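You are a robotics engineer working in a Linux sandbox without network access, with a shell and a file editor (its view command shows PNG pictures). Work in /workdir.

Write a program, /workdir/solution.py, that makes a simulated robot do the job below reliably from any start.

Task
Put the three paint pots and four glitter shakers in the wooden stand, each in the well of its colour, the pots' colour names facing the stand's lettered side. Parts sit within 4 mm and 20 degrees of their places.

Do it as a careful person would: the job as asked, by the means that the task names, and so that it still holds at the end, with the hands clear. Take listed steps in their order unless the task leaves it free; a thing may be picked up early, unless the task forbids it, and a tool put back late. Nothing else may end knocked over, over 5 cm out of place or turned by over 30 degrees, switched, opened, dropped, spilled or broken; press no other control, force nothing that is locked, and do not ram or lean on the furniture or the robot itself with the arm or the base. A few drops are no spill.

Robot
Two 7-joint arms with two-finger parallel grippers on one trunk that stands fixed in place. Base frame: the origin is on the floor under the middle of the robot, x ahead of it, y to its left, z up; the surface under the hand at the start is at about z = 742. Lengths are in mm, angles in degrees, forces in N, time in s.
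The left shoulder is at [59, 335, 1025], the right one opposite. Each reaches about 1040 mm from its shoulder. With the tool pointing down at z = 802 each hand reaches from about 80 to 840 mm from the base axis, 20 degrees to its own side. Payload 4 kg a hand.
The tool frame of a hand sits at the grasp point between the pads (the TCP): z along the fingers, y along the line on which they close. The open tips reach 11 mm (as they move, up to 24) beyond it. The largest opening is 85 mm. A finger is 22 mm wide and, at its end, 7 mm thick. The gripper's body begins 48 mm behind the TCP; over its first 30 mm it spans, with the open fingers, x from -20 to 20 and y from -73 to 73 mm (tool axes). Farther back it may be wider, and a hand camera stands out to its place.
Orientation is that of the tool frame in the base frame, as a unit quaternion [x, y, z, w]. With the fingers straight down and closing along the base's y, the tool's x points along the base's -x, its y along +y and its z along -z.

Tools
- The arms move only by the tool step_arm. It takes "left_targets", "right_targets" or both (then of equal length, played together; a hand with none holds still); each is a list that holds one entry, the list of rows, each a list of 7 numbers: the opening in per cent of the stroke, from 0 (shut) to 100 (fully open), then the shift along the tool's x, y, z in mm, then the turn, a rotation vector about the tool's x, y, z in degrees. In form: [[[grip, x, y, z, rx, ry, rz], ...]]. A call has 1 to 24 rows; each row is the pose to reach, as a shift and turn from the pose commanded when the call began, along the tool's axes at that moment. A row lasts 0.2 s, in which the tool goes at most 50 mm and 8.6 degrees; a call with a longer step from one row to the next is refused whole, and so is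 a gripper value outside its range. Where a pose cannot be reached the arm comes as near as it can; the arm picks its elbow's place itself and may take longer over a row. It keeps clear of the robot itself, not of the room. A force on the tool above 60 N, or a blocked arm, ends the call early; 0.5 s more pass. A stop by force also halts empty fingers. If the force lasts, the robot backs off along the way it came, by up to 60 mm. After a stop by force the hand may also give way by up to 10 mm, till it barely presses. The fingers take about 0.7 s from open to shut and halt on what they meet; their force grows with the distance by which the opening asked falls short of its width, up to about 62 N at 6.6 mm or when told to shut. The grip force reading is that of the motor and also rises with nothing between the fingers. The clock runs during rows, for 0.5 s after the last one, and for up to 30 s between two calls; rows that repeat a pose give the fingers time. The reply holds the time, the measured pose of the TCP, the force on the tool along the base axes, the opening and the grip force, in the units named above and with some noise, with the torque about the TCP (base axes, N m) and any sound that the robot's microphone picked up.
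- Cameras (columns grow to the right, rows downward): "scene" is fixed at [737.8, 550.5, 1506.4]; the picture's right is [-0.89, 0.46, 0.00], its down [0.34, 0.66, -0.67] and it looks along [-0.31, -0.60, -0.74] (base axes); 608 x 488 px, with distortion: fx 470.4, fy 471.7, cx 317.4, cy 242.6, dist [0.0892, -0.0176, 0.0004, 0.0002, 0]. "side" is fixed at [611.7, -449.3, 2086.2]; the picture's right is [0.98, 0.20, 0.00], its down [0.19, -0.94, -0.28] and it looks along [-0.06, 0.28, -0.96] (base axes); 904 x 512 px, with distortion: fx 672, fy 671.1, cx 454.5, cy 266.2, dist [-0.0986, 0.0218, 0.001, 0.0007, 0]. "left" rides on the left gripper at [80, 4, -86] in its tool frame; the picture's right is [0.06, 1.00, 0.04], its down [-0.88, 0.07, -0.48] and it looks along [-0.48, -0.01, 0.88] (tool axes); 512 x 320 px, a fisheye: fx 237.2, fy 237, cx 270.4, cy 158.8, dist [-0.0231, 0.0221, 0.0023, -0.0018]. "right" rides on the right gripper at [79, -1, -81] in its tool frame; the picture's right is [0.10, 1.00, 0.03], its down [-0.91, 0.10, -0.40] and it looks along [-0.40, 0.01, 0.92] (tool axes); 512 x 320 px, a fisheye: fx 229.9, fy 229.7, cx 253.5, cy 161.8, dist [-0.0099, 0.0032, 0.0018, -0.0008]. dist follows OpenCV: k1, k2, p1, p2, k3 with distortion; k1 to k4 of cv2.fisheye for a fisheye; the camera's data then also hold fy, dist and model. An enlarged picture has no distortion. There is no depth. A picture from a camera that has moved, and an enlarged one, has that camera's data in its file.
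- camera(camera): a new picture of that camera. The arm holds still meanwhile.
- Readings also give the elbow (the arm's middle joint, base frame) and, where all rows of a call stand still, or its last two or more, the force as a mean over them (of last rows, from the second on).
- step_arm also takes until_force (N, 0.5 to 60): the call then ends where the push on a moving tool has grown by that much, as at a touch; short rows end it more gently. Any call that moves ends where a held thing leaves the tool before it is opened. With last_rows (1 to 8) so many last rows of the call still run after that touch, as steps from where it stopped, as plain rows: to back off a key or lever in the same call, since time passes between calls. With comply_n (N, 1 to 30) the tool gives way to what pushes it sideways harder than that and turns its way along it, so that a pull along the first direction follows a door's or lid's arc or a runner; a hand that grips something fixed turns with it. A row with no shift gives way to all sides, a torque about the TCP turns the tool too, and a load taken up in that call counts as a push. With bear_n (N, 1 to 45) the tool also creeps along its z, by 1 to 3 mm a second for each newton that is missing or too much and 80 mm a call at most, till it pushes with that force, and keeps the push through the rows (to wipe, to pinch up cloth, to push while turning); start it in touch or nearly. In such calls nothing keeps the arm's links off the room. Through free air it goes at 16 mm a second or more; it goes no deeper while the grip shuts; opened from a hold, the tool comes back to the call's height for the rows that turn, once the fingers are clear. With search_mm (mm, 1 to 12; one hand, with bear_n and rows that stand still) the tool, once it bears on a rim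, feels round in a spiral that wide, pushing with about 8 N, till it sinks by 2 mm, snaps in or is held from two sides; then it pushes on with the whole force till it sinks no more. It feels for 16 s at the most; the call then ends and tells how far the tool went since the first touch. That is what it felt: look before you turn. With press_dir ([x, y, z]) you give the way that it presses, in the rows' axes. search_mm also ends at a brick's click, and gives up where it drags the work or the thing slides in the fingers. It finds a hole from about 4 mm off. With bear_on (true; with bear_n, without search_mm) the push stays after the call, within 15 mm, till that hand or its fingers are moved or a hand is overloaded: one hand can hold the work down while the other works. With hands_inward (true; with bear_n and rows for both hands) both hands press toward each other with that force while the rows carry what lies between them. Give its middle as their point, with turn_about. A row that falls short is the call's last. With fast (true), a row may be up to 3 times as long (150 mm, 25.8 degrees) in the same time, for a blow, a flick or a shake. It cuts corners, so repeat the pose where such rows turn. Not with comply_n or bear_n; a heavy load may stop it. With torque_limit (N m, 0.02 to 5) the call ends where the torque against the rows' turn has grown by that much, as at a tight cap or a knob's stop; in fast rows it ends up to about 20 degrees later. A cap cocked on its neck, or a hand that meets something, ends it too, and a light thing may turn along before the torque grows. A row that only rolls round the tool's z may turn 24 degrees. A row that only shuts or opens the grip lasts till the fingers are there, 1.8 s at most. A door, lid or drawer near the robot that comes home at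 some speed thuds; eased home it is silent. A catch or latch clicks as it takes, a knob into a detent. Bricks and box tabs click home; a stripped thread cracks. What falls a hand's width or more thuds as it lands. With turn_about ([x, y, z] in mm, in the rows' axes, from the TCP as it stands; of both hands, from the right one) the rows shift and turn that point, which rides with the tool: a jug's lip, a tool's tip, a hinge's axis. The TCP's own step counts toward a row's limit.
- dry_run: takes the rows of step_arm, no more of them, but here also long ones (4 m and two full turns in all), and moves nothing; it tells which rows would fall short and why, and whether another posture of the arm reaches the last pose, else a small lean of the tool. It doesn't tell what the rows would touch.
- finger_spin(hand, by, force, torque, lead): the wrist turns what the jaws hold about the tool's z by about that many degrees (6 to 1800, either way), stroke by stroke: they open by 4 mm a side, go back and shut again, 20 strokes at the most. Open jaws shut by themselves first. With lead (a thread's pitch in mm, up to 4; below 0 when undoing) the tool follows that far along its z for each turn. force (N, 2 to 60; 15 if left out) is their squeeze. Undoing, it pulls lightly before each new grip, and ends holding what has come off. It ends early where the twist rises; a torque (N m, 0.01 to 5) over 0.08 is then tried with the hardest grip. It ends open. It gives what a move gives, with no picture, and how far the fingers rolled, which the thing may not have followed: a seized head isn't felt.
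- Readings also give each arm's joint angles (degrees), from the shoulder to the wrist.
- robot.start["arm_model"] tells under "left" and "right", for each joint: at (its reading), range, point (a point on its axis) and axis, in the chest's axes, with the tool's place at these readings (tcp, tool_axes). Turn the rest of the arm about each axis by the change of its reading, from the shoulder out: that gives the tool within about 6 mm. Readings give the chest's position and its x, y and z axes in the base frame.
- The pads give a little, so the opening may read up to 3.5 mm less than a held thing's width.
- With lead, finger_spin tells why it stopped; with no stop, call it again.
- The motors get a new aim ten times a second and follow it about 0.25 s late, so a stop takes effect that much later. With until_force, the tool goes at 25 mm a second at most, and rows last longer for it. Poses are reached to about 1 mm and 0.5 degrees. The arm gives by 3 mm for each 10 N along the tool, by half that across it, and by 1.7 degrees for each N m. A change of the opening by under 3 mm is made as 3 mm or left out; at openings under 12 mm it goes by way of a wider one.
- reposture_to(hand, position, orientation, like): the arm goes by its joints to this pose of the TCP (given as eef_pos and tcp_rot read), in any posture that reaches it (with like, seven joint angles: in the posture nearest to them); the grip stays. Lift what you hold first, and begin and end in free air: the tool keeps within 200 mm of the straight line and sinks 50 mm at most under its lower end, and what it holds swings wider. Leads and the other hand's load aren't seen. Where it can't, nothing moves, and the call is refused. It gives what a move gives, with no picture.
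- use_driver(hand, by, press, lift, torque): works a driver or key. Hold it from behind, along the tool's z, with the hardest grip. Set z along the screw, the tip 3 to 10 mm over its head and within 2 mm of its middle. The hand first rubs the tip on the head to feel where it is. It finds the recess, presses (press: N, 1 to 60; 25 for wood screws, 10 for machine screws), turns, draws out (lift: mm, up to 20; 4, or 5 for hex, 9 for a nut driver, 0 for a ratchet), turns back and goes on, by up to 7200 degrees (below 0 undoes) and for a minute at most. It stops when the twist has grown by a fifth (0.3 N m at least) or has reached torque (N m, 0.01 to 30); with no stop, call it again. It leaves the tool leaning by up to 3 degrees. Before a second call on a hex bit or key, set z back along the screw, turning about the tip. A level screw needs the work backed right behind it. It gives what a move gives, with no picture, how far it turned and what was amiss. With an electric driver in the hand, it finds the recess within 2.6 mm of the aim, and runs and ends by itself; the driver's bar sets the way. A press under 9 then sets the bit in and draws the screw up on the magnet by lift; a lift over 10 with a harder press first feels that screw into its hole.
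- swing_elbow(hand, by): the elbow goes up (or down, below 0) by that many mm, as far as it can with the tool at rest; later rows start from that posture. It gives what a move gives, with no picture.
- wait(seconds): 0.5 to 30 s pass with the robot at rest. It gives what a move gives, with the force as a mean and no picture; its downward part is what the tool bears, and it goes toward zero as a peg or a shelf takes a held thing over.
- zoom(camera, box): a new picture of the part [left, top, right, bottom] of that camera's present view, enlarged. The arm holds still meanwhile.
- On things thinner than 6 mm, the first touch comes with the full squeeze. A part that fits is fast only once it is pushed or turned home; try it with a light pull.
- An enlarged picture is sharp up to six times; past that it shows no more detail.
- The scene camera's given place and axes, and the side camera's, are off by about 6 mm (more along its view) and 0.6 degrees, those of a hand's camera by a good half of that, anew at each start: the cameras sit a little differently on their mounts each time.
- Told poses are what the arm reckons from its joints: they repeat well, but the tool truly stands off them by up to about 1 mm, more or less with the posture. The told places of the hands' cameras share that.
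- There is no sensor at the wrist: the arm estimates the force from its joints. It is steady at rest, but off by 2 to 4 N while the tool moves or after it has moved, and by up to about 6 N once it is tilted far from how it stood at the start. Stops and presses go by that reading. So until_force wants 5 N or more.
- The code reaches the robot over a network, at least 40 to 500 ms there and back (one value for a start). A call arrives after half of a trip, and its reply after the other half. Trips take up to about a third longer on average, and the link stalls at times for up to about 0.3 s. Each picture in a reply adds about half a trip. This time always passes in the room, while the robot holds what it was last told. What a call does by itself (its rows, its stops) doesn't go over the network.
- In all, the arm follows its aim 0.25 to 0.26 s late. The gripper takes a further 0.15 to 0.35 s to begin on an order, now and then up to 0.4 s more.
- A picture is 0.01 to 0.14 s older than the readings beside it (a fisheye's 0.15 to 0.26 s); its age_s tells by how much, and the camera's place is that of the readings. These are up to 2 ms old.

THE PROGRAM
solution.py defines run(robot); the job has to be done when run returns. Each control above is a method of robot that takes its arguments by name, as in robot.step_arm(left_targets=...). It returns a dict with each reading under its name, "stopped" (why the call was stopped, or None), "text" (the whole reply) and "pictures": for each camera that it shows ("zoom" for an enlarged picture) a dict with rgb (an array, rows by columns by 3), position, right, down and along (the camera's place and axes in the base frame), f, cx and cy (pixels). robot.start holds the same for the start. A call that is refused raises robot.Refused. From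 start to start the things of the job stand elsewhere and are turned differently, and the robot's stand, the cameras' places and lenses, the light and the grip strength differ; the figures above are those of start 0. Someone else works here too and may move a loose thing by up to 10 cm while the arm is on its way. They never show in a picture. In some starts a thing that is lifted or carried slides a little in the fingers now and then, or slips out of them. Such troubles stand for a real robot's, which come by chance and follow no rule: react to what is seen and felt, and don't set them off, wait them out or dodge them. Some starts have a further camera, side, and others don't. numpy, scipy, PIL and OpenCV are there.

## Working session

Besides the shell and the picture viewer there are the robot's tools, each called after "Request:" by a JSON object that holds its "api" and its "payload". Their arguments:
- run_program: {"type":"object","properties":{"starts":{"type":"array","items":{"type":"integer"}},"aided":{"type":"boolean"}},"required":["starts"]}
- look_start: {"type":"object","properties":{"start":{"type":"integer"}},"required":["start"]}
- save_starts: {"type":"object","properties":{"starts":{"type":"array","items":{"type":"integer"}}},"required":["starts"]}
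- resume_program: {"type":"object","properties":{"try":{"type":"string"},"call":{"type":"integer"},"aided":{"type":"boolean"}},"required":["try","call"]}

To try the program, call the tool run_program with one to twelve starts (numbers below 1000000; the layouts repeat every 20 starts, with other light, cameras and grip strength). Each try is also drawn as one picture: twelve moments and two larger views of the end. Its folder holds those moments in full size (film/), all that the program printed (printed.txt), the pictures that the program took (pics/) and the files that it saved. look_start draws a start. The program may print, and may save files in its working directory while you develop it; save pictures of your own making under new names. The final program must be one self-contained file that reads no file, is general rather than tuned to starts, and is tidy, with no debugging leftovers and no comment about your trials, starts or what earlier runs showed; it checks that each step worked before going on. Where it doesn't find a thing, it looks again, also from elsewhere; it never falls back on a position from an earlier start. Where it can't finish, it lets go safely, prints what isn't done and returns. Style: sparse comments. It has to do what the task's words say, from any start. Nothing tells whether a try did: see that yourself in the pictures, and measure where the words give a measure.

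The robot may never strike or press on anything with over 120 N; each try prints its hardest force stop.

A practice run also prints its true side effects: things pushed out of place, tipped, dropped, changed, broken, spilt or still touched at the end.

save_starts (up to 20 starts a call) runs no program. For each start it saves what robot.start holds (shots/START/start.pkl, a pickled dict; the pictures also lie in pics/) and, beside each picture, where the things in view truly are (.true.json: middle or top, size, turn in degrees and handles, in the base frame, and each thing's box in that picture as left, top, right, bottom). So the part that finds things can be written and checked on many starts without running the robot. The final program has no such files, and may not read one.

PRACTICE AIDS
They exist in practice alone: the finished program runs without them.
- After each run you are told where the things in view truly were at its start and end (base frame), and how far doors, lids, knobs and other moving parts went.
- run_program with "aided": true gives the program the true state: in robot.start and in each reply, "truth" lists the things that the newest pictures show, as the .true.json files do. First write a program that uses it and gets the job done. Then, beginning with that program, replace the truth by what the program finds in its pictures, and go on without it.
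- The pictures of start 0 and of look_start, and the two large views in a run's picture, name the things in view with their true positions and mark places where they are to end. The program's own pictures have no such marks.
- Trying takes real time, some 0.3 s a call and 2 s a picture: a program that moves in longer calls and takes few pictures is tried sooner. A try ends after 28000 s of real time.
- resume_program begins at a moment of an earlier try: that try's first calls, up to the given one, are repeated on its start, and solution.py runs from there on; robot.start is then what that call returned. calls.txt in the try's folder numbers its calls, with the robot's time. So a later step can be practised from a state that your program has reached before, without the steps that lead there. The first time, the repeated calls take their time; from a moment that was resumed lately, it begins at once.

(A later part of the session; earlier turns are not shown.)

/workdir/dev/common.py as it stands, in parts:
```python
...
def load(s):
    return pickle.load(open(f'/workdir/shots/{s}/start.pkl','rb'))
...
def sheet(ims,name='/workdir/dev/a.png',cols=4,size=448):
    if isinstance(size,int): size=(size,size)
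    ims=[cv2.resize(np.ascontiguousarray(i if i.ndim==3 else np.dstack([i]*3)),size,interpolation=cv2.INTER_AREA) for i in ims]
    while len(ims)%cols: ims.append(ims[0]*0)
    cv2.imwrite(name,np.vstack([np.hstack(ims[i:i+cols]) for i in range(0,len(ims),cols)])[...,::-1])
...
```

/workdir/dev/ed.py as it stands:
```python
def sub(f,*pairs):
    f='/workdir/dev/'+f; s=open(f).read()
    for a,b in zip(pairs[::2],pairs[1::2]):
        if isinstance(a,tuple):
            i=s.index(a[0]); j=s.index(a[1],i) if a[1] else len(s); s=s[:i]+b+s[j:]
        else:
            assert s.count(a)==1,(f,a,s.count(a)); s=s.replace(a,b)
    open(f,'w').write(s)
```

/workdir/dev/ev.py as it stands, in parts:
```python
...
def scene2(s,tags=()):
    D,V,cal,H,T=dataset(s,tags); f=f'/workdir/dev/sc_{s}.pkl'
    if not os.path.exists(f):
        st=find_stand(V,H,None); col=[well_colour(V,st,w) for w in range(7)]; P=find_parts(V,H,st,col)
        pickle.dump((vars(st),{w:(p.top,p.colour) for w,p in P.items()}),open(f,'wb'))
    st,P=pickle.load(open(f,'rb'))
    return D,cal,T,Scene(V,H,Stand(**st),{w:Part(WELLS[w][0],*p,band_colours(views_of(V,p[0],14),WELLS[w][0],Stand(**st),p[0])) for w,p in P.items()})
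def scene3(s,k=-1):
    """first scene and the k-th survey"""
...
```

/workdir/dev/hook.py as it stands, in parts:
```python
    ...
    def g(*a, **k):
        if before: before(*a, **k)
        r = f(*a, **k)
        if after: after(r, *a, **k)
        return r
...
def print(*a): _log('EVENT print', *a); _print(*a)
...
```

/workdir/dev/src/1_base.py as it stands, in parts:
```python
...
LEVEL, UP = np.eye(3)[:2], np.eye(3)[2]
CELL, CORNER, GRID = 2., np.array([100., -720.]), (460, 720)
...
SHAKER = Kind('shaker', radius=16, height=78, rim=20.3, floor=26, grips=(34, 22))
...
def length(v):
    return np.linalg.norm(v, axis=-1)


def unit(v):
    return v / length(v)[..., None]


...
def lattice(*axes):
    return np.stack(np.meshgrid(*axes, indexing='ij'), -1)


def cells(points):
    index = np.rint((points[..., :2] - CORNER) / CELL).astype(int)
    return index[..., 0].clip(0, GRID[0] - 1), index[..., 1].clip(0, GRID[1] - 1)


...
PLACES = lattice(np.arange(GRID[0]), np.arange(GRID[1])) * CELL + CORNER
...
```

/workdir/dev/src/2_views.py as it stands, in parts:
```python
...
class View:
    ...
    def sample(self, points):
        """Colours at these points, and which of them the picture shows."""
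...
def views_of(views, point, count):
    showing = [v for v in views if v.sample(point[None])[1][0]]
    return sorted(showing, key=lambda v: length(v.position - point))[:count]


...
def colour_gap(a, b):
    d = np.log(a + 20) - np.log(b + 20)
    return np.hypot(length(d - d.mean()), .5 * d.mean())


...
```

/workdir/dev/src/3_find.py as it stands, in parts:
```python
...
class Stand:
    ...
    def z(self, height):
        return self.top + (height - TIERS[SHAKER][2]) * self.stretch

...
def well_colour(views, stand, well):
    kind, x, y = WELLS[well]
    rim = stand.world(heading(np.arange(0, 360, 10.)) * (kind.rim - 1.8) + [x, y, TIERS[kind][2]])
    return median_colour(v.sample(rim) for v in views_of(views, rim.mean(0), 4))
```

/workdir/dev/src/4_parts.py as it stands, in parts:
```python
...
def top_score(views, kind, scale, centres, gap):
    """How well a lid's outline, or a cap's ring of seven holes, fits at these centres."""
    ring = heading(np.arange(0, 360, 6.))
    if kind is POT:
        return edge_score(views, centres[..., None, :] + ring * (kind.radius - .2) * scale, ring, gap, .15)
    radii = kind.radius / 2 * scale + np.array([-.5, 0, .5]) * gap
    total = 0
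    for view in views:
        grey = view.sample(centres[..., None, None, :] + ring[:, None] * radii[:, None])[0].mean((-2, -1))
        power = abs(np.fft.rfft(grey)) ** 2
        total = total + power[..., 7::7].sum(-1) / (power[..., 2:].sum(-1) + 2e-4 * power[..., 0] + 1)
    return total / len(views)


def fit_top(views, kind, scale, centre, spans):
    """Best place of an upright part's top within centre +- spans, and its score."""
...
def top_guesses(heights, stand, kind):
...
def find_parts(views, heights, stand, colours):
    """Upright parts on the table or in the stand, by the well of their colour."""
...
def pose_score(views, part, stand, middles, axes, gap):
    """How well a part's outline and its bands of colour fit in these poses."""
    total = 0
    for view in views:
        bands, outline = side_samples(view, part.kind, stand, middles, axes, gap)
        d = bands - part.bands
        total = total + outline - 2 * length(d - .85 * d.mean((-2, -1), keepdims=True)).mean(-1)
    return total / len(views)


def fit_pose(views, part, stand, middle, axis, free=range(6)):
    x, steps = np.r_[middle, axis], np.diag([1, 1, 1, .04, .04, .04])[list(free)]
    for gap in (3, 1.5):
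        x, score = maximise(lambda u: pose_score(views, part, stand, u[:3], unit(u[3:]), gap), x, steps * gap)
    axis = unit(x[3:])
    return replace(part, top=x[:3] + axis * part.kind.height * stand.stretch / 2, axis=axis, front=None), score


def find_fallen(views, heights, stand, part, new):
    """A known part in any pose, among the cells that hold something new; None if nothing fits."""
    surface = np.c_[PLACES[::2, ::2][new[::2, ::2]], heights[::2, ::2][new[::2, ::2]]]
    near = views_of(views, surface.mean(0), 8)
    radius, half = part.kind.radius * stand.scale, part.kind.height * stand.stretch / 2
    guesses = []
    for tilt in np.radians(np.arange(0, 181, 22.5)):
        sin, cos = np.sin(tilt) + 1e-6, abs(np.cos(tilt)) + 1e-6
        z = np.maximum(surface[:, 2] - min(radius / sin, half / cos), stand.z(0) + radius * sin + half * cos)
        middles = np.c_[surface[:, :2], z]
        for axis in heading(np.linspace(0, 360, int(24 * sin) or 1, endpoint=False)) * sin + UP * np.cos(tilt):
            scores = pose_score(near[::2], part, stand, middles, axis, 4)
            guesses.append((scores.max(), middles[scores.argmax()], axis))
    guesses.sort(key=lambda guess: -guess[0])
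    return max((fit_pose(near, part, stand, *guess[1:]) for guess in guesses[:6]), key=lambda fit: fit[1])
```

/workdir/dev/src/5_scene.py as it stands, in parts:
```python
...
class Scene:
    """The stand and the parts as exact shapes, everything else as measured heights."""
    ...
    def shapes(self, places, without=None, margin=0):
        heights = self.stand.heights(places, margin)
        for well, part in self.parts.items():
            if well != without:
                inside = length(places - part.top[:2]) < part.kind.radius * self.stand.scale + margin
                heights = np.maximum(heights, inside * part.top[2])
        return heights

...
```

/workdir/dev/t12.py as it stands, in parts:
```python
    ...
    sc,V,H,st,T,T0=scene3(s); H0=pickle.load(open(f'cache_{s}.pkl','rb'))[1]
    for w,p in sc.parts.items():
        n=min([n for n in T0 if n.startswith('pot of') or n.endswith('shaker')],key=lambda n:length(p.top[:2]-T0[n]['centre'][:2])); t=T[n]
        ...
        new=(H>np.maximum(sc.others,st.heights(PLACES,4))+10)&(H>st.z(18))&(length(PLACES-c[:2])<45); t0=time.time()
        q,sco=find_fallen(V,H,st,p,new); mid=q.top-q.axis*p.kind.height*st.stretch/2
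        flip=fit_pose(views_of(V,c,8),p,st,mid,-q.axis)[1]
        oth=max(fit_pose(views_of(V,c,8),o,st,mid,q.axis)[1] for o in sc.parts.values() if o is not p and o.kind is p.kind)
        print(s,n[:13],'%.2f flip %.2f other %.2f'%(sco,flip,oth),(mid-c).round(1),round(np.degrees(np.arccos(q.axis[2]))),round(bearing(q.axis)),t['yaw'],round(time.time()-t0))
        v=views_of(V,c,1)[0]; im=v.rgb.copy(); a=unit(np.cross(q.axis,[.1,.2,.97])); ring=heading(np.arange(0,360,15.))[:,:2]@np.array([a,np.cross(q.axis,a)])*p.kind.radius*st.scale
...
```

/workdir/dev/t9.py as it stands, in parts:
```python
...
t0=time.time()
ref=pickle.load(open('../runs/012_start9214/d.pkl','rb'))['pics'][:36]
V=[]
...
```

View /workdir/dev/a.png

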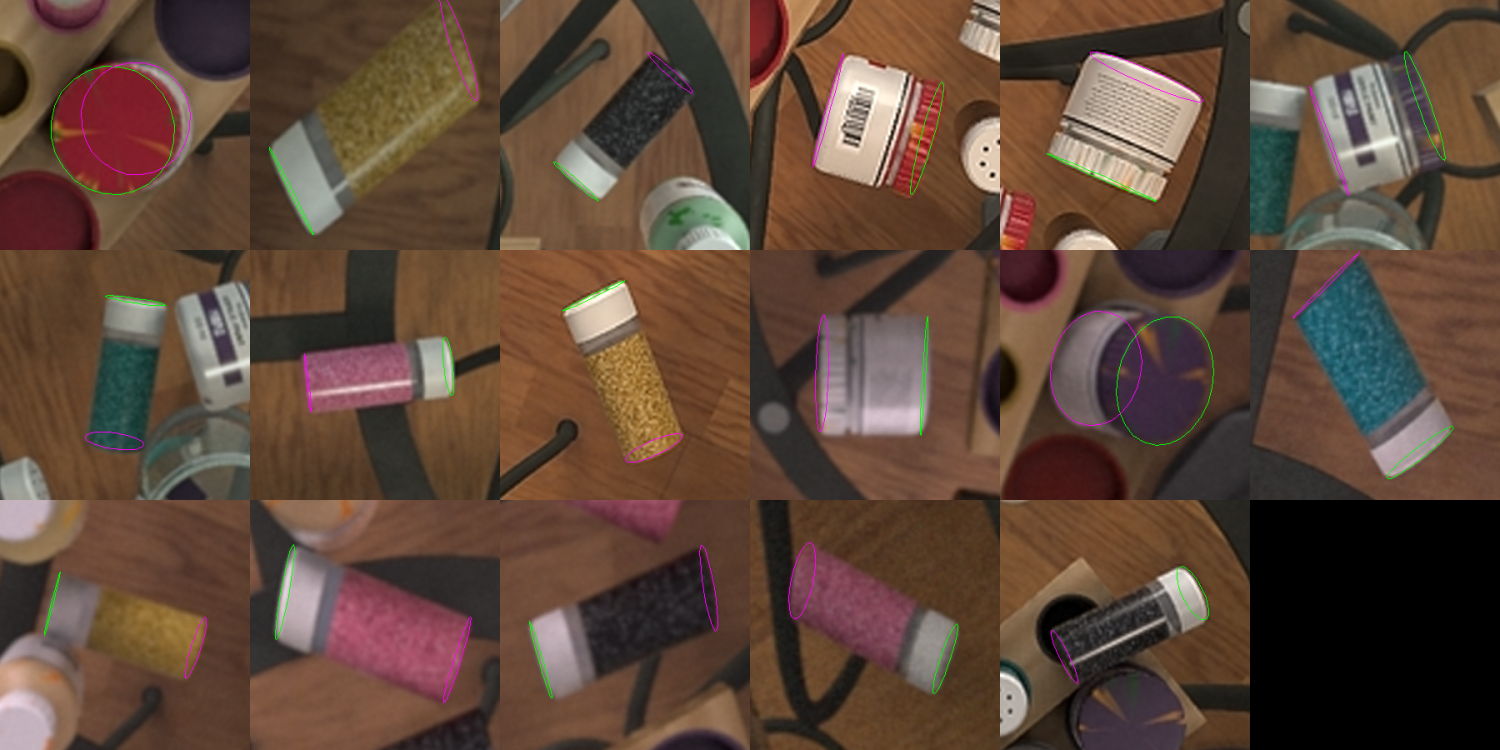

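```bash
cd /workdir/dev; python3 - <<'E'
from ed import sub
sub('src/4_parts.py',
("        d = bands - part.bands","    return total / len(views)\n\n\ndef fit_pose"),
'''        d = bands - part.bands
        seen, known = (np.gradient(b, axis=-2).reshape(*b.shape[:-2], -1) for b in (bands, part.bands))
        likeness = seen @ unit(known) / (length(seen) + .05)
        total = total + outline + .5 * likeness - 1.5 * length(d - .85 * d.mean((-2, -1), keepdims=True)).mean(-1)
''',
("def find_fallen","    near = views_of(views, surface"),
'''def search_pose(views, part, stand, surface):
    """The pose in which a known part fits best under one of these surface points, and its score."""
''',
"""guesses[:6]), key=lambda fit: fit[1])
""",'''guesses[:6]), key=lambda fit: fit[1])


def find_fallen(views, heights, stand, part, expected):
    """Looks for a known part in any pose where the heights are greater than expected; None if nothing fits."""
    blobs = ndimage.label(ndimage.binary_opening(heights > expected + 12, np.ones((5, 5))))[0][::2, ::2]
    surface = np.dstack([PLACES, heights])[::2, ::2]
    areas = np.bincount(blobs[blobs > 0], minlength=1)
    fits = [search_pose(views, part, stand, surface[blobs == i]) for i in np.argsort(-areas)[:4] if 15 < areas[i] < 2000]
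    return max(fits + [(None, -9)], key=lambda fit: fit[1])
''')
E
python3 - <<'E'
s=open('/workdir/dev/t12.py').read()
s=s.replace("    for w,p in sc.parts.items():","    col=[well_colour(sc.views,sc.stand,w) for w in range(7)]; sn=Scene(V,H,st,find_parts(V,H,st,col)); print({w:(q.top.round(),round(colour_gap(q.colour,sc.parts[w].colour),2)) for w,q in sn.parts.items()})\n    ex=np.maximum.reduce([ndimage.maximum_filter(sc.others,5),sn.shapes(PLACES,margin=6),np.full(GRID,st.z(6))])\n    for w,p in sc.parts.items():")
s=s.replace("q,sco=find_fallen(V,H,st,p,new);","q,sco=find_fallen(V,H,st,p,ex); fp=find_fallen(V,H,st,p,ex+999*(length(PLACES-c[:2])<48))[1];").replace("other %.2f'%(sco,flip,oth)","other %.2f false %.2f'%(sco,flip,oth,fp)")
open('/workdir/dev/t12.py','w').write(s)
E
timeout 570 python3 t12.py | sed 's/np.float64//g; s/array//g'
```

```text
{0: (([ 559., -125.,  802.]), (0.01)), 1: (([628., 185., 794.]), (0.01)), 2: (([563., 198., 794.]), (0.01)), 3: (([615., -44., 844.]), (0.05)), 5: (([ 622., -157.,  844.]), (0.02))}
300 pot of red pa 0.36 flip 0.17 other 0.34 false 0.36 [ 157.8 -163.6  -12.7] 24 0 -86.0 18
300 gold glitter  0.71 flip 0.03 other 0.57 false 0.43 [-1.5  0.4 -2.9] 89 -140 -51.0 17
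300 black glitter 0.80 flip 0.04 other 0.50 false 0.26 [-1.8  1.1 -2.5] 86 142 -128.0 18
{1: (([ 486., -112.,  796.]), (0.04)), 2: (([690.,  94., 796.]), (0.15)), 6: (([460., -54., 820.]), (0.06))}
301 pot of red pa 0.68 flip 0.09 other 0.65 false 0.20 [-0.8 -1.   0.7] 87 -156 -67.0 24
301 pot of white  0.69 flip 0.49 other 0.31 false 0.69 [18.1 94.7  7. ] 45 -179 -162.0 25
301 pot of purple 0.66 flip 0.44 other 0.33 false 0.66 [-176.5 -114.7    2.4] 111 23 176.0 28
301 teal glitter  0.83 flip 0.36 other 0.41 false 0.38 [ 1.6 -0.5 -0. ] 89 -29 -119.0 27
301 pink glitter  0.92 flip 0.31 other 0.59 false 0.56 [ 0.3 -1.2  0.7] 90 -88 -178.0 26
301 gold glitter  0.79 flip 0.10 other 0.56 false 0.59 [ 0.1 -0.2  1.8] 95 -45 -137.0 27
{0: (([696., 250., 785.]), (0.01)), 1: (([ 428., -149.,  785.]), (0.04))}
306 pot of white  0.58 flip 0.33 other 0.35 false 0.58 [ 92.9 107.2   3.1] 41 -34 -72.0 29
306 pot of purple 0.77 flip 0.57 other 0.54 false 0.48 [-0.1 -0.5 -0.2] 37 -143 -106.0 27
306 teal glitter  0.96 flip 0.21 other 0.32 false 0.40 [-0.5  0.6  1.1] 90 -38 53.0 29
306 gold glitter  0.46 flip -0.42 other -0.32 false 0.46 [135.9 658.4 -12.4] 37 141 91.0 31
306 pink glitter  0.80 flip 0.12 other 0.35 false 0.47 [ 1.2  0.8 -0.3] 92 -30 60.0 28
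306 black glitter 0.66 flip 0.08 other 0.44 false 0.50 [-0.4  0.1  1.5] 93 8 98.0 27
{0: (([497.,  35., 751.]), (0.09)), 1: (([484., -34., 751.]), (0.02)), 2: (([ 473., -105.,  751.]), (0.03)), 4: (([549., -17., 792.]), (0.05)), 5: (([539., -70., 792.]), (0.11))}
311 pink glitter  0.89 flip 0.34 other 0.44 false 0.43 [ 0.3 -2.2  1.1] 89 131 -140.0 22
311 black glitter 0.77 flip -0.32 other 0.61 false 0.52 [-1.4 -1.1  0. ] 95 -113 -24.0 22
```

```bash
cd /workdir/dev; cat > t13.py <<'E'
from ev import *
for s in (300,301,306,311,6210,8213):
    sc,V,H,st,T,T0=scene3(s,1)
    col=[well_colour(sc.views,sc.stand,w) for w in range(7)]; P=find_parts(V,H,st,col); sn=Scene(V,H,st,P); out=[]
    for w,q in P.items():
        if w>2: continue
        near=views_of(V,q.top,8); mid=q.top-UP*q.kind.height*st.stretch/2; f,fs=fit_pose(near,sc.parts[w],st,mid,UP)
        out.append('%d top %.2f pose %.2f fit %.2f tilt %d |'%(w,fit_top(near,q.kind,st.scale,q.top,np.diag([2,2,4]))[1],pose_score(near,sc.parts[w],st,mid,UP,1.5),fs,np.degrees(np.arccos(f.axis[2]))))
    print(s,*out)
    if s>1000:
        ex=np.maximum.reduce([ndimage.maximum_filter(sc.others,5),sn.shapes(PLACES,margin=6),np.full(GRID,st.z(6))])
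        print([(w,round(r[1],2),r[0] and r[0].top.round()) for w in (0,1,5,6) for r in [find_fallen(V,H,st,sc.parts[w],ex)]])
E
timeout 570 python3 t13.py | sed 's/np.float64//g; s/array//g'
```

```text
300 0 top 0.53 pose 0.15 fit 0.48 tilt 3 | 1 top 0.58 pose 0.70 fit 0.76 tilt 3 | 2 top 0.42 pose 0.56 fit 0.67 tilt 3 |
301 1 top 0.36 pose 0.30 fit 0.57 tilt 5 | 2 top 0.35 pose 0.06 fit 0.23 tilt 3 |
306 0 top 0.55 pose 0.66 fit 0.68 tilt 0 | 1 top 0.30 pose 0.42 fit 0.65 tilt 3 |
311 0 top 0.50 pose -0.01 fit 0.18 tilt 9 | 1 top 0.64 pose 0.52 fit 0.62 tilt 2 | 2 top 0.46 pose 0.31 fit 0.40 tilt 2 |
6210 0 top 0.54 pose 0.24 fit 0.35 tilt 0 | 1 top 0.55 pose 0.32 fit 0.44 tilt 4 | 2 top 0.42 pose 0.18 fit 0.23 tilt 3 |
[(0, (0.44), ([473.,  75., 751.])), (1, (0.5), ([492.,  85., 773.])), (5, (0.56), ([258.,  34., 749.])), (6, (0.44), ([499., 106., 833.]))]
8213 0 top 0.53 pose 0.20 fit 0.29 tilt 0 | 1 top 0.58 pose 0.13 fit 0.28 tilt 5 | 2 top 0.43 pose 0.30 fit 0.36 tilt 2 |Traceback (most recent call last):
  File "/workdir/dev/t13.py", line 12, in <module>
    print([(w,round(r[1],2),r[0] and r[0].top.round()) for w in (0,1,5,6) for r in [find_fallen(V,H,st,sc.parts[w],ex)]])
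                                                                                                       ~~~~~~~~^^^
KeyError: 5
```

```bash
cd /workdir/dev; grep -c PART ../runs/012_*/log.txt | cut -d/ -f3,4 | paste -s | sed 's/012_start//g; s/.log.txt//g'; grep PART ../runs/012_start8213/log.txt | cut -c1-70 | head -8; cat > t14.py <<'E'
from ev import *
D,cal,T,sc=scene2(8213); st=sc.stand; V=sc.views; H=pickle.load(open('cache_8213.pkl','rb'))[1]
c=np.array([539,430,st.z(78)]); print([g[0] for g in top_guesses(H,st,SHAKER)]); near=views_of(V,c,8); print(fit_top(near,SHAKER,st.scale,c,np.diag([9,9,4])))
k=cells(c); ims=[cv2.applyColorMap(np.uint8(((H[k[0]-35:k[0]+35,k[1]-35:k[1]+35]-st.z(0))/120*255).clip(0,255))[::-1,::-1].copy(),cv2.COLORMAP_JET)[...,::-1]]
print((H[k[0]-8:k[0]+9:2,k[1]-8:k[1]+9:2]-st.z(0)).round().astype(int))
for v in near[::2]: ims.append(np.uint8((v.sample(c+lattice(np.arange(70,-70,-.5),np.arange(70,-70,-.5),[0.])[:,:,0])[0]/16)**2))
sheet(ims,cols=5,size=250)
E
python3 t14.py
```

```text
10216:7	11217:7	12218:7	13212:7	14215:7	3203:7	4208:13	6210:43	7211:7	8213:13	9214:7
  PART 0 [531.9 240.  792. ] [181.8  97.4  98.6] 0.06 None None
  PART 1 [ 372.9 -299.8  792. ] [211.7 208.7 201.9] 0.06 None None
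  PART 2 [ 413.1 -408.8  792. ] [141.6 128.5 140.5] 0.11 None None
  PART 3 [646.5 278.  816.5] [164.1 141.1  98.9] 0.10 None None
  PART 4 [ 405.4 -510.4  816.5] [175.1 130.6 132.5] 0.06 None None
  PART 6 [ 404.1 -191.7  816.5] [94.7 80.6 68.8] 0.08 None None
  PART 0 [426.5  38.4 799.8] [186.7  99.5 101.2] 0.07 None None
  PART 1 [443.2 -34.  799.8] [208.6 205.1 198. ] 0.05 None None
[array([ 404.  , -194.  ,  816.49]), array([648.  , 280.  , 816.49]), array([788.  , 200.  , 816.49]), array([ 402.  , -516.  ,  816.49]), array([744.  , -92.  , 816.49]), array([ 758.  , -106.  ,  816.49]), array([550.  , 116.  , 816.49]), array([ 410.  , -498.  ,  816.49]), array([770.  , 208.  , 816.49]), array([796.  , 182.  , 816.49]), array([558.  , 154.  , 816.49]), array([ 396.  , -176.  ,  816.49])]
(array([539.21, 430.11, 816.84]), np.float64(0.7107002139091492))
[[-100   66   68   66   64   64   65   64   62]
 [ -15   66   66   66   66   66   66   66   67]
 [  58   69   68   66   65   65   67   67   67]
 [  68   71   67   67   64   65   66   68   67]
 [  60   70   69   67   66   66   66   68   68]
 [-100   66   64   65   67   65   64   67   65]
 [ -21   72   64   63   66   66   64   66    3]
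 [ -22   62   61   69   68   68   69  -44 -100]
 [ -26  -20   58   72   70   68   46  -45  -46]]
```

View /workdir/dev/a.png

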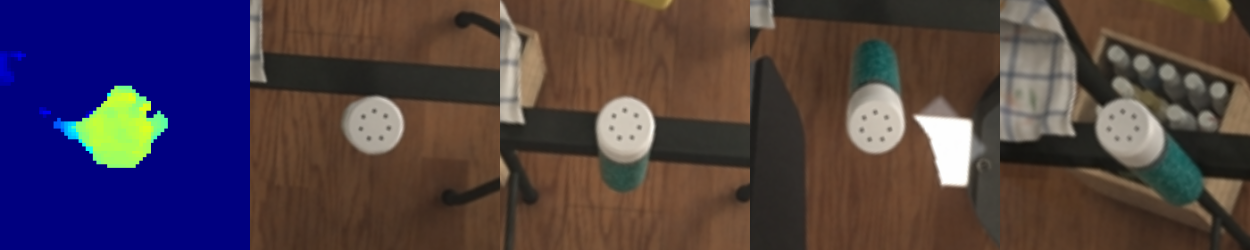

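```bash
cd /workdir; ls; ls dev; cat dev/build.sh; wc -l dev/src/*; cat dev/src/1_base.py dev/src/2_views.py
```

```text
dev
pics
runs
shots
solution.py
start0
Hfull_112.pkl
Hfull_119.pkl
a.png
aided.py
build.sh
cache_100.pkl
cache_102.pkl
cache_103.pkl
cache_105.pkl
cache_106.pkl
cache_108.pkl
cache_109.pkl
cache_110.pkl
cache_111.pkl
cache_112.pkl
cache_113.pkl
cache_114.pkl
cache_115.pkl
cache_116.pkl
cache_117.pkl
cache_118.pkl
cache_119.pkl
cache_121.pkl
cache_124.pkl
cache_127.pkl
cache_300.pkl
cache_301.pkl
cache_306.pkl
cache_311.pkl
cache_6210.pkl
cache_8213.pkl
cal.pkl
common.py
drop.py
ed.py
ev.py
hook.py
ik.py
lib0.py
lib1.py
parts_100.pkl
parts_102.pkl
parts_103.pkl
parts_105.pkl
parts_106.pkl
parts_108.pkl
parts_109.pkl
parts_110.pkl
parts_121.pkl
parts_124.pkl
parts_127.pkl
prep.py
rep.py
sc3_300_1.pkl
sc3_301_1.pkl
sc3_306_1.pkl
sc3_311_1.pkl
sc3_6210_1.pkl
sc3_8213_1.pkl
sc_103.pkl
sc_111.pkl
sc_112.pkl
sc_113.pkl
sc_114.pkl
sc_115.pkl
sc_116.pkl
sc_117.pkl
sc_118.pkl
sc_119.pkl
sc_300.pkl
sc_301.pkl
sc_306.pkl
sc_311.pkl
sc_6210.pkl
sc_8213.pkl
side0.png
side12.png
side16.png
side4.png
side8.png
src
stand_100.pkl
stand_102.pkl
stand_103.pkl
stand_105.pkl
stand_106.pkl
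stand_108.pkl
stand_109.pkl
stand_110.pkl
stand_121.pkl
stand_124.pkl
stand_127.pkl
t1.py
t10.py
t11.py
t12.py
t12b.py
t13.py
t14.py
t15.py
t16.py
t17.py
t18.py
t19.py
t2.py
t20.py
t3.py
t4.py
t5.py
t6.py
t7.py
t8.py
t9.py
vis.py
cd /workdir; if [ "$1" = final ]; then cat dev/src/*.py > solution.py; else cat dev/src/*.py dev/hook.py $1 > solution.py; fi; python3 -c "import solution" && wc -l solution.py; rm -rf __pycache__
  125 dev/src/1_base.py
  156 dev/src/2_views.py
  129 dev/src/3_find.py
  150 dev/src/4_parts.py
   93 dev/src/5_scene.py
  123 dev/src/6_plan.py
  152 dev/src/7_arms.py
  284 dev/src/8_job.py
 1212 total
"""Puts three paint pots and four glitter shakers into the wells of their colours.

The hand cameras survey the table in stereo pairs, which gives a height map, the stand
and the parts. Each part is then moved with a grasp that is clear at both ends, and is
looked at before the grip, in the hand and in its well. Any surprise starts a new survey.
Lengths are in mm and angles in degrees; a pose is (x, y, z, yaw, pitch).
"""
import itertools
from contextlib import suppress
from copy import copy
from dataclasses import dataclass, field, replace

import cv2
import numpy as np
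from scipy import ndimage
from scipy.optimize import least_squares, linear_sum_assignment, minimize
from scipy.spatial import Delaunay
from scipy.spatial.transform import Rotation

HANDS = ('left', 'right')
SIDE = {'left': 1, 'right': -1}
LEVEL, UP = np.eye(3)[:2], np.eye(3)[2]
CELL, CORNER, GRID = 2., np.array([100., -720.]), (460, 720)
LOWEST, HIGHEST = 640., 1020.


@dataclass(frozen=True)
class Kind:
    """Nominal sizes of a part and its well; the stand's measured scale applies to all."""
    name: str
    radius: float
    height: float
    rim: float
    floor: float
    grips: tuple


POT = Kind('pot', radius=30, height=53, rim=34.8, floor=8, grips=(31, 21))
SHAKER = Kind('shaker', radius=16, height=78, rim=20.3, floor=26, grips=(34, 22))
WELLS = [(POT, x, -28) for x in (-75, 0, 75)] + [(SHAKER, x, 35) for x in (-84, -28, 28, 84)]
HALF_LENGTH = 114
TIERS = {POT: (-63, 7, 23.5), SHAKER: (7, 63, 50)}  # from y, to y, height


class Trouble(Exception):
    """Something is not as it was seen or planned."""


def wells_for(kind):
    return [i for i, well in enumerate(WELLS) if well[0] is kind]


def wrap(angle):
    return (angle + 180) % 360 - 180


def length(v):
    return np.linalg.norm(v, axis=-1)


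def unit(v):
    return v / length(v)[..., None]


def heading(angle):
    a = np.radians(angle)
    return np.stack([np.cos(a), np.sin(a), np.zeros_like(a)], -1)


def bearing(v):
    return np.degrees(np.arctan2(v[..., 1], v[..., 0]))


def spin(rotvec):
    return cv2.Rodrigues(np.radians(rotvec))[0]


def lattice(*axes):
    return np.stack(np.meshgrid(*axes, indexing='ij'), -1)


def cells(points):
    index = np.rint((points[..., :2] - CORNER) / CELL).astype(int)
    return index[..., 0].clip(0, GRID[0] - 1), index[..., 1].clip(0, GRID[1] - 1)


def maximise(score, x, steps):
    simplex = np.vstack([np.zeros(len(steps)), np.eye(len(steps))])
    best = minimize(lambda u: -score(x + u @ steps), simplex[0], method='Nelder-Mead',
                    options={'initial_simplex': simplex, 'xatol': .06, 'fatol': 1})
    return x + best.x @ steps, -best.fun


PLACES = lattice(np.arange(GRID[0]), np.arange(GRID[1])) * CELL + CORNER


# ---------------------------------------------------------------- the gripper's shape

def tool_axes(yaw, pitch):
    return spin([0., 0., yaw]) @ spin([0., -pitch, 0.]) * [-1, 1, -1]


def tip_depth(opening):
    return np.sqrt(57.15 ** 2 - (opening / 2 - 4.9) ** 2) - 32.4


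def finger_boxes(opening):
    t, h = tip_depth(opening), opening / 2
    links = ((11, h, h + 7, t - 38, t), (8, h, h + 13, t - 38, t - 7), (14, h, h + 21, t - 50, t - 36),
             (19, h, max(h + 31, 52), t - 75, t - 43), (20, 0, max(h + 32, 68), t - 110, t - 60))
    return [((-x, x), (s * y0, s * y1), (z0, z1)) for s in (-1, 1) for x, y0, y1, z0, z1 in links]


def hand_points(opening):
    body = [((-38, 38), (-42, 42), (-140, -80)), ((-55, -28), (-20, 20), (-115, -70)),
            ((38, 98), (-15, 15), (-120, -80)), ((30, 74), (-47, 47), (-170, -122))]
    points = []
    for box in finger_boxes(opening) + body:
        block = lattice(*[np.linspace(a, b, int(abs(b - a) / 7) + 2) for a, b in box])
        skin = np.ones(block.shape[:3], bool)
        skin[1:-1, :, :-1] = False
        points.append(block[skin])
    return np.vstack(points)


# ---------------------------------------------------------------- pictures and depth

HUE_WEIGHTS = 2.5 * np.eye(3) - .6


class View:
    """An enlarged picture of a hand camera, with the fingers masked out."""

    def __init__(self, picture, hand, tcp, axes, opening):
        self.hand, self.image = hand, np.uint16(np.sqrt(picture['rgb'], dtype=np.float32) * 4096)
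        self.f, self.centre = picture['f'], np.array([picture['cx'], picture['cy']])
        self.told = np.array(picture['position']), np.array([picture[k] for k in ('right', 'down', 'along')]).T
        self.position, self.axes = self.told
        self.free = np.ones(self.image.shape[:2], np.uint8)
        for box in finger_boxes(opening):
            self.hide(lattice(*box) @ axes.T + tcp)
        self.free = np.uint8(cv2.distanceTransform(self.free, cv2.DIST_L2, 3) > .04 * self.f)

    def hide(self, corners):
        cv2.fillConvexPoly(self.free, cv2.convexHull(self.project(corners.reshape(-1, 3)).astype(np.int32)), 0)

    def correct(self, error):
        self.position = self.told[0] + self.told[1] @ error[:3]
        self.axes = self.told[1] @ spin(error[3:])

    def project(self, points):
        local = (points - self.position) @ self.axes
        return local[..., :2] / np.maximum(local[..., 2:], 5) * self.f + self.centre

    def rays(self, pixels):
        return unit(np.c_[(pixels - self.centre) / self.f, np.ones(len(pixels))])

    def sample(self, points):
        """Colours at these points, and which of them the picture shows."""
        shape = points.shape[:-1]
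        pixels = self.project(points).astype(np.float32).reshape(shape[0], -1, 2)
        colours = cv2.remap(self.image, pixels, None, cv2.INTER_LINEAR, borderMode=cv2.BORDER_REPLICATE)
        seen = cv2.remap(self.free, pixels, None, cv2.INTER_NEAREST)
        return colours.reshape(*shape, 3) / np.float32(256), seen.reshape(shape) > 0


def views_of(views, point, count):
    showing = [v for v in views if v.sample(point[None])[1][0]]
    return sorted(showing, key=lambda v: length(v.position - point))[:count]


def median_colour(samples):
    colours = np.vstack([colour[seen] for colour, seen in samples] + [np.full((1, 3), 128)])
    return np.median(colours, axis=0)


def colour_gap(a, b):
    d = np.log(a + 20) - np.log(b + 20)
    return np.hypot(length(d - d.mean()), .5 * d.mean())


def calibrate(views):
    """Mounting errors of both cameras: those that make the rays to matched features meet."""
    sift = cv2.SIFT_create(900, contrastThreshold=.012, enable_precise_upscale=True)
    features = {}
    for i, view in enumerate(views):
        grey = np.uint8((cv2.cvtColor(view.image, cv2.COLOR_RGB2GRAY) / 4096) ** 2 + .5)
        keys, codes = sift.detectAndCompute(grey, view.free)
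        if len(keys) > 2:
            features[i] = view.rays(np.array([k.pt for k in keys])), np.sqrt(codes / codes.sum(1, keepdims=True))
    matches = []
    for i, j in itertools.combinations(features, 2):
        if 45 < length(views[i].position - views[j].position) < 450:
            for best, second in cv2.BFMatcher().knnMatch(features[i][1], features[j][1], k=2):
                if best.distance < .75 * second.distance:
                    matches.append((i, j, features[i][0][best.queryIdx], features[j][0][best.trainIdx]))
    first, other, first_ray, other_ray = map(np.array, zip(*matches))

    def misses(x):
        for view in views:
            view.correct(x[:6] if view.hand == 'left' else x[6:])
        places, axes = np.array([v.position for v in views]), np.array([v.axes for v in views])
        a, b = np.einsum('nij,nj->ni', axes[first], first_ray), np.einsum('nij,nj->ni', axes[other], other_ray)
        base, normal = places[other] - places[first], np.cross(a, b)
        far_a, far_b = ((np.cross(base, ray) * normal).sum(1) / length(normal) ** 2 for ray in (b, a))
        return (base * unit(normal)).sum(1) / np.hypot(far_a, far_b) * 1000, places[first, 2] + a[:, 2] * far_a

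    x, spread = np.zeros(12), np.tile([4, 4, 4, .4, .4, .4], 2)
    for gate in (25, 8, 4):
        miss, z = misses(x)
        keep = (abs(miss) < gate) & (z > -80) & (z < HIGHEST)
        x = least_squares(lambda u: np.r_[misses(u)[0][keep], u / spread], x,
                          loss='cauchy', f_scale=gate / 5, x_scale=spread).x
    return {'left': x[:6], 'right': x[6:]}


def stereo_points(a, b, focal=260, size=640, span=80):
    along = unit(b.position - a.position)
    across = unit(np.cross(-UP, along))
    steps = (np.arange(size) - size / 2) / focal
    rays = lattice(steps, steps, [1.])[:, :, 0] @ np.array([across, along, np.cross(along, across)])
    (left, in_left), (right, in_right) = (v.sample(v.position + rays * 300) for v in (a, b))
    right *= left[in_left & in_right].mean() / right[in_left & in_right].mean()
    pair = [np.pad((image * seen[..., None]).clip(0, 255).astype(np.uint8), ((24, 24), (span, 0), (0, 0)))
            for image, seen in ((left, in_left), (right, in_right))]
    matcher = cv2.StereoSGBM_create(0, span, 5, P1=300, P2=2400, disp12MaxDiff=1, preFilterCap=31, uniquenessRatio=12,
                                    speckleWindowSize=40, speckleRange=1, mode=cv2.STEREO_SGBM_MODE_HH)
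    strips = [[image[row:row + size // 4 + 48] for image in pair] for row in range(0, size, size // 4)]
    shift = np.vstack([matcher.compute(*strip)[24:-24, span:] for strip in strips]) / 16
    in_left, in_right = (cv2.erode(seen.astype(np.uint8), np.ones((7, 7))) > 0 for seen in (in_left, in_right))
    i, j = np.nonzero(in_left & (shift > 12))
    both = in_right[i, np.maximum(0, j - shift[i, j].astype(int))]
    i, j = i[both], j[both]
    return a.position + rays[i, j] * (length(b.position - a.position) * focal / shift[i, j])[:, None]


def height_map(pairs):
    """Height of the topmost surface in each cell on which two stereo pairs agree."""
    shape = (*GRID, int((HIGHEST - LOWEST) / 4))
    votes, clouds = np.zeros(shape, np.uint8), []
    for a, b in pairs:
        points = stereo_points(a, b)
        index = np.rint((points - [*CORNER, LOWEST]) / [CELL, CELL, 4]).astype(int)
        inside = ((index > 0) & (index < np.array(shape) - 1)).all(1)
        seen = np.zeros(shape, bool)
        for (i, j), k in itertools.product(((0, 0), (1, 0), (-1, 0), (0, 1), (0, -1)), (-1, 0, 1)):
            seen[tuple((index[inside] + [i, j, k]).T)] = True
        votes += seen
        clouds.append((np.float32(points[inside, 2] - LOWEST), np.int16(index[inside].T)))
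    peak, total, count = np.zeros((3, *GRID), np.float32)
    for z, (i, j, k) in clouds:
        z *= votes[i, j, k] >= 2
        np.maximum.at(peak, (i, j), z)
    for z, (i, j, _) in clouds:
        on_top = z > np.maximum(peak[i, j] - 12, 0)
        np.add.at(total, (i, j), z * on_top)
        np.add.at(count, (i, j), on_top)
    return cv2.medianBlur(np.float32(LOWEST + total / np.maximum(count, 1)), 3)


def edge_steps(view, points, normals, gap):
    """Colour steps across an outline, with hue weighing more than brightness."""
    colours, seen = view.sample(points[..., None, :] + normals[:, None] * gap * np.linspace(-.9, .9, 6)[:, None])
    steps = np.einsum('...kc,k->...c', colours, np.repeat([-1 / 3, 1 / 3], 3))
    return steps @ HUE_WEIGHTS * seen.all(-1)[..., None], seen.all(-1)


def contrast(steps):
    return 1 - 30 / (length(steps) + 30)


def edge_score(views, points, normals, gap, near_weight=1.):
    """Mean contrast, from 0 to 1, across an outline; leading axes of points are alternatives."""
    total = count = 0
    for view in views:
        steps, seen = edge_steps(view, points, normals, gap)
        weight = seen * np.where(((view.position - points) * normals).sum(-1) > 0, near_weight, 1)
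        total, count = total + (weight * contrast(steps)).sum(-1), count + weight.sum(-1)
    return total / np.maximum(count, 18)
```

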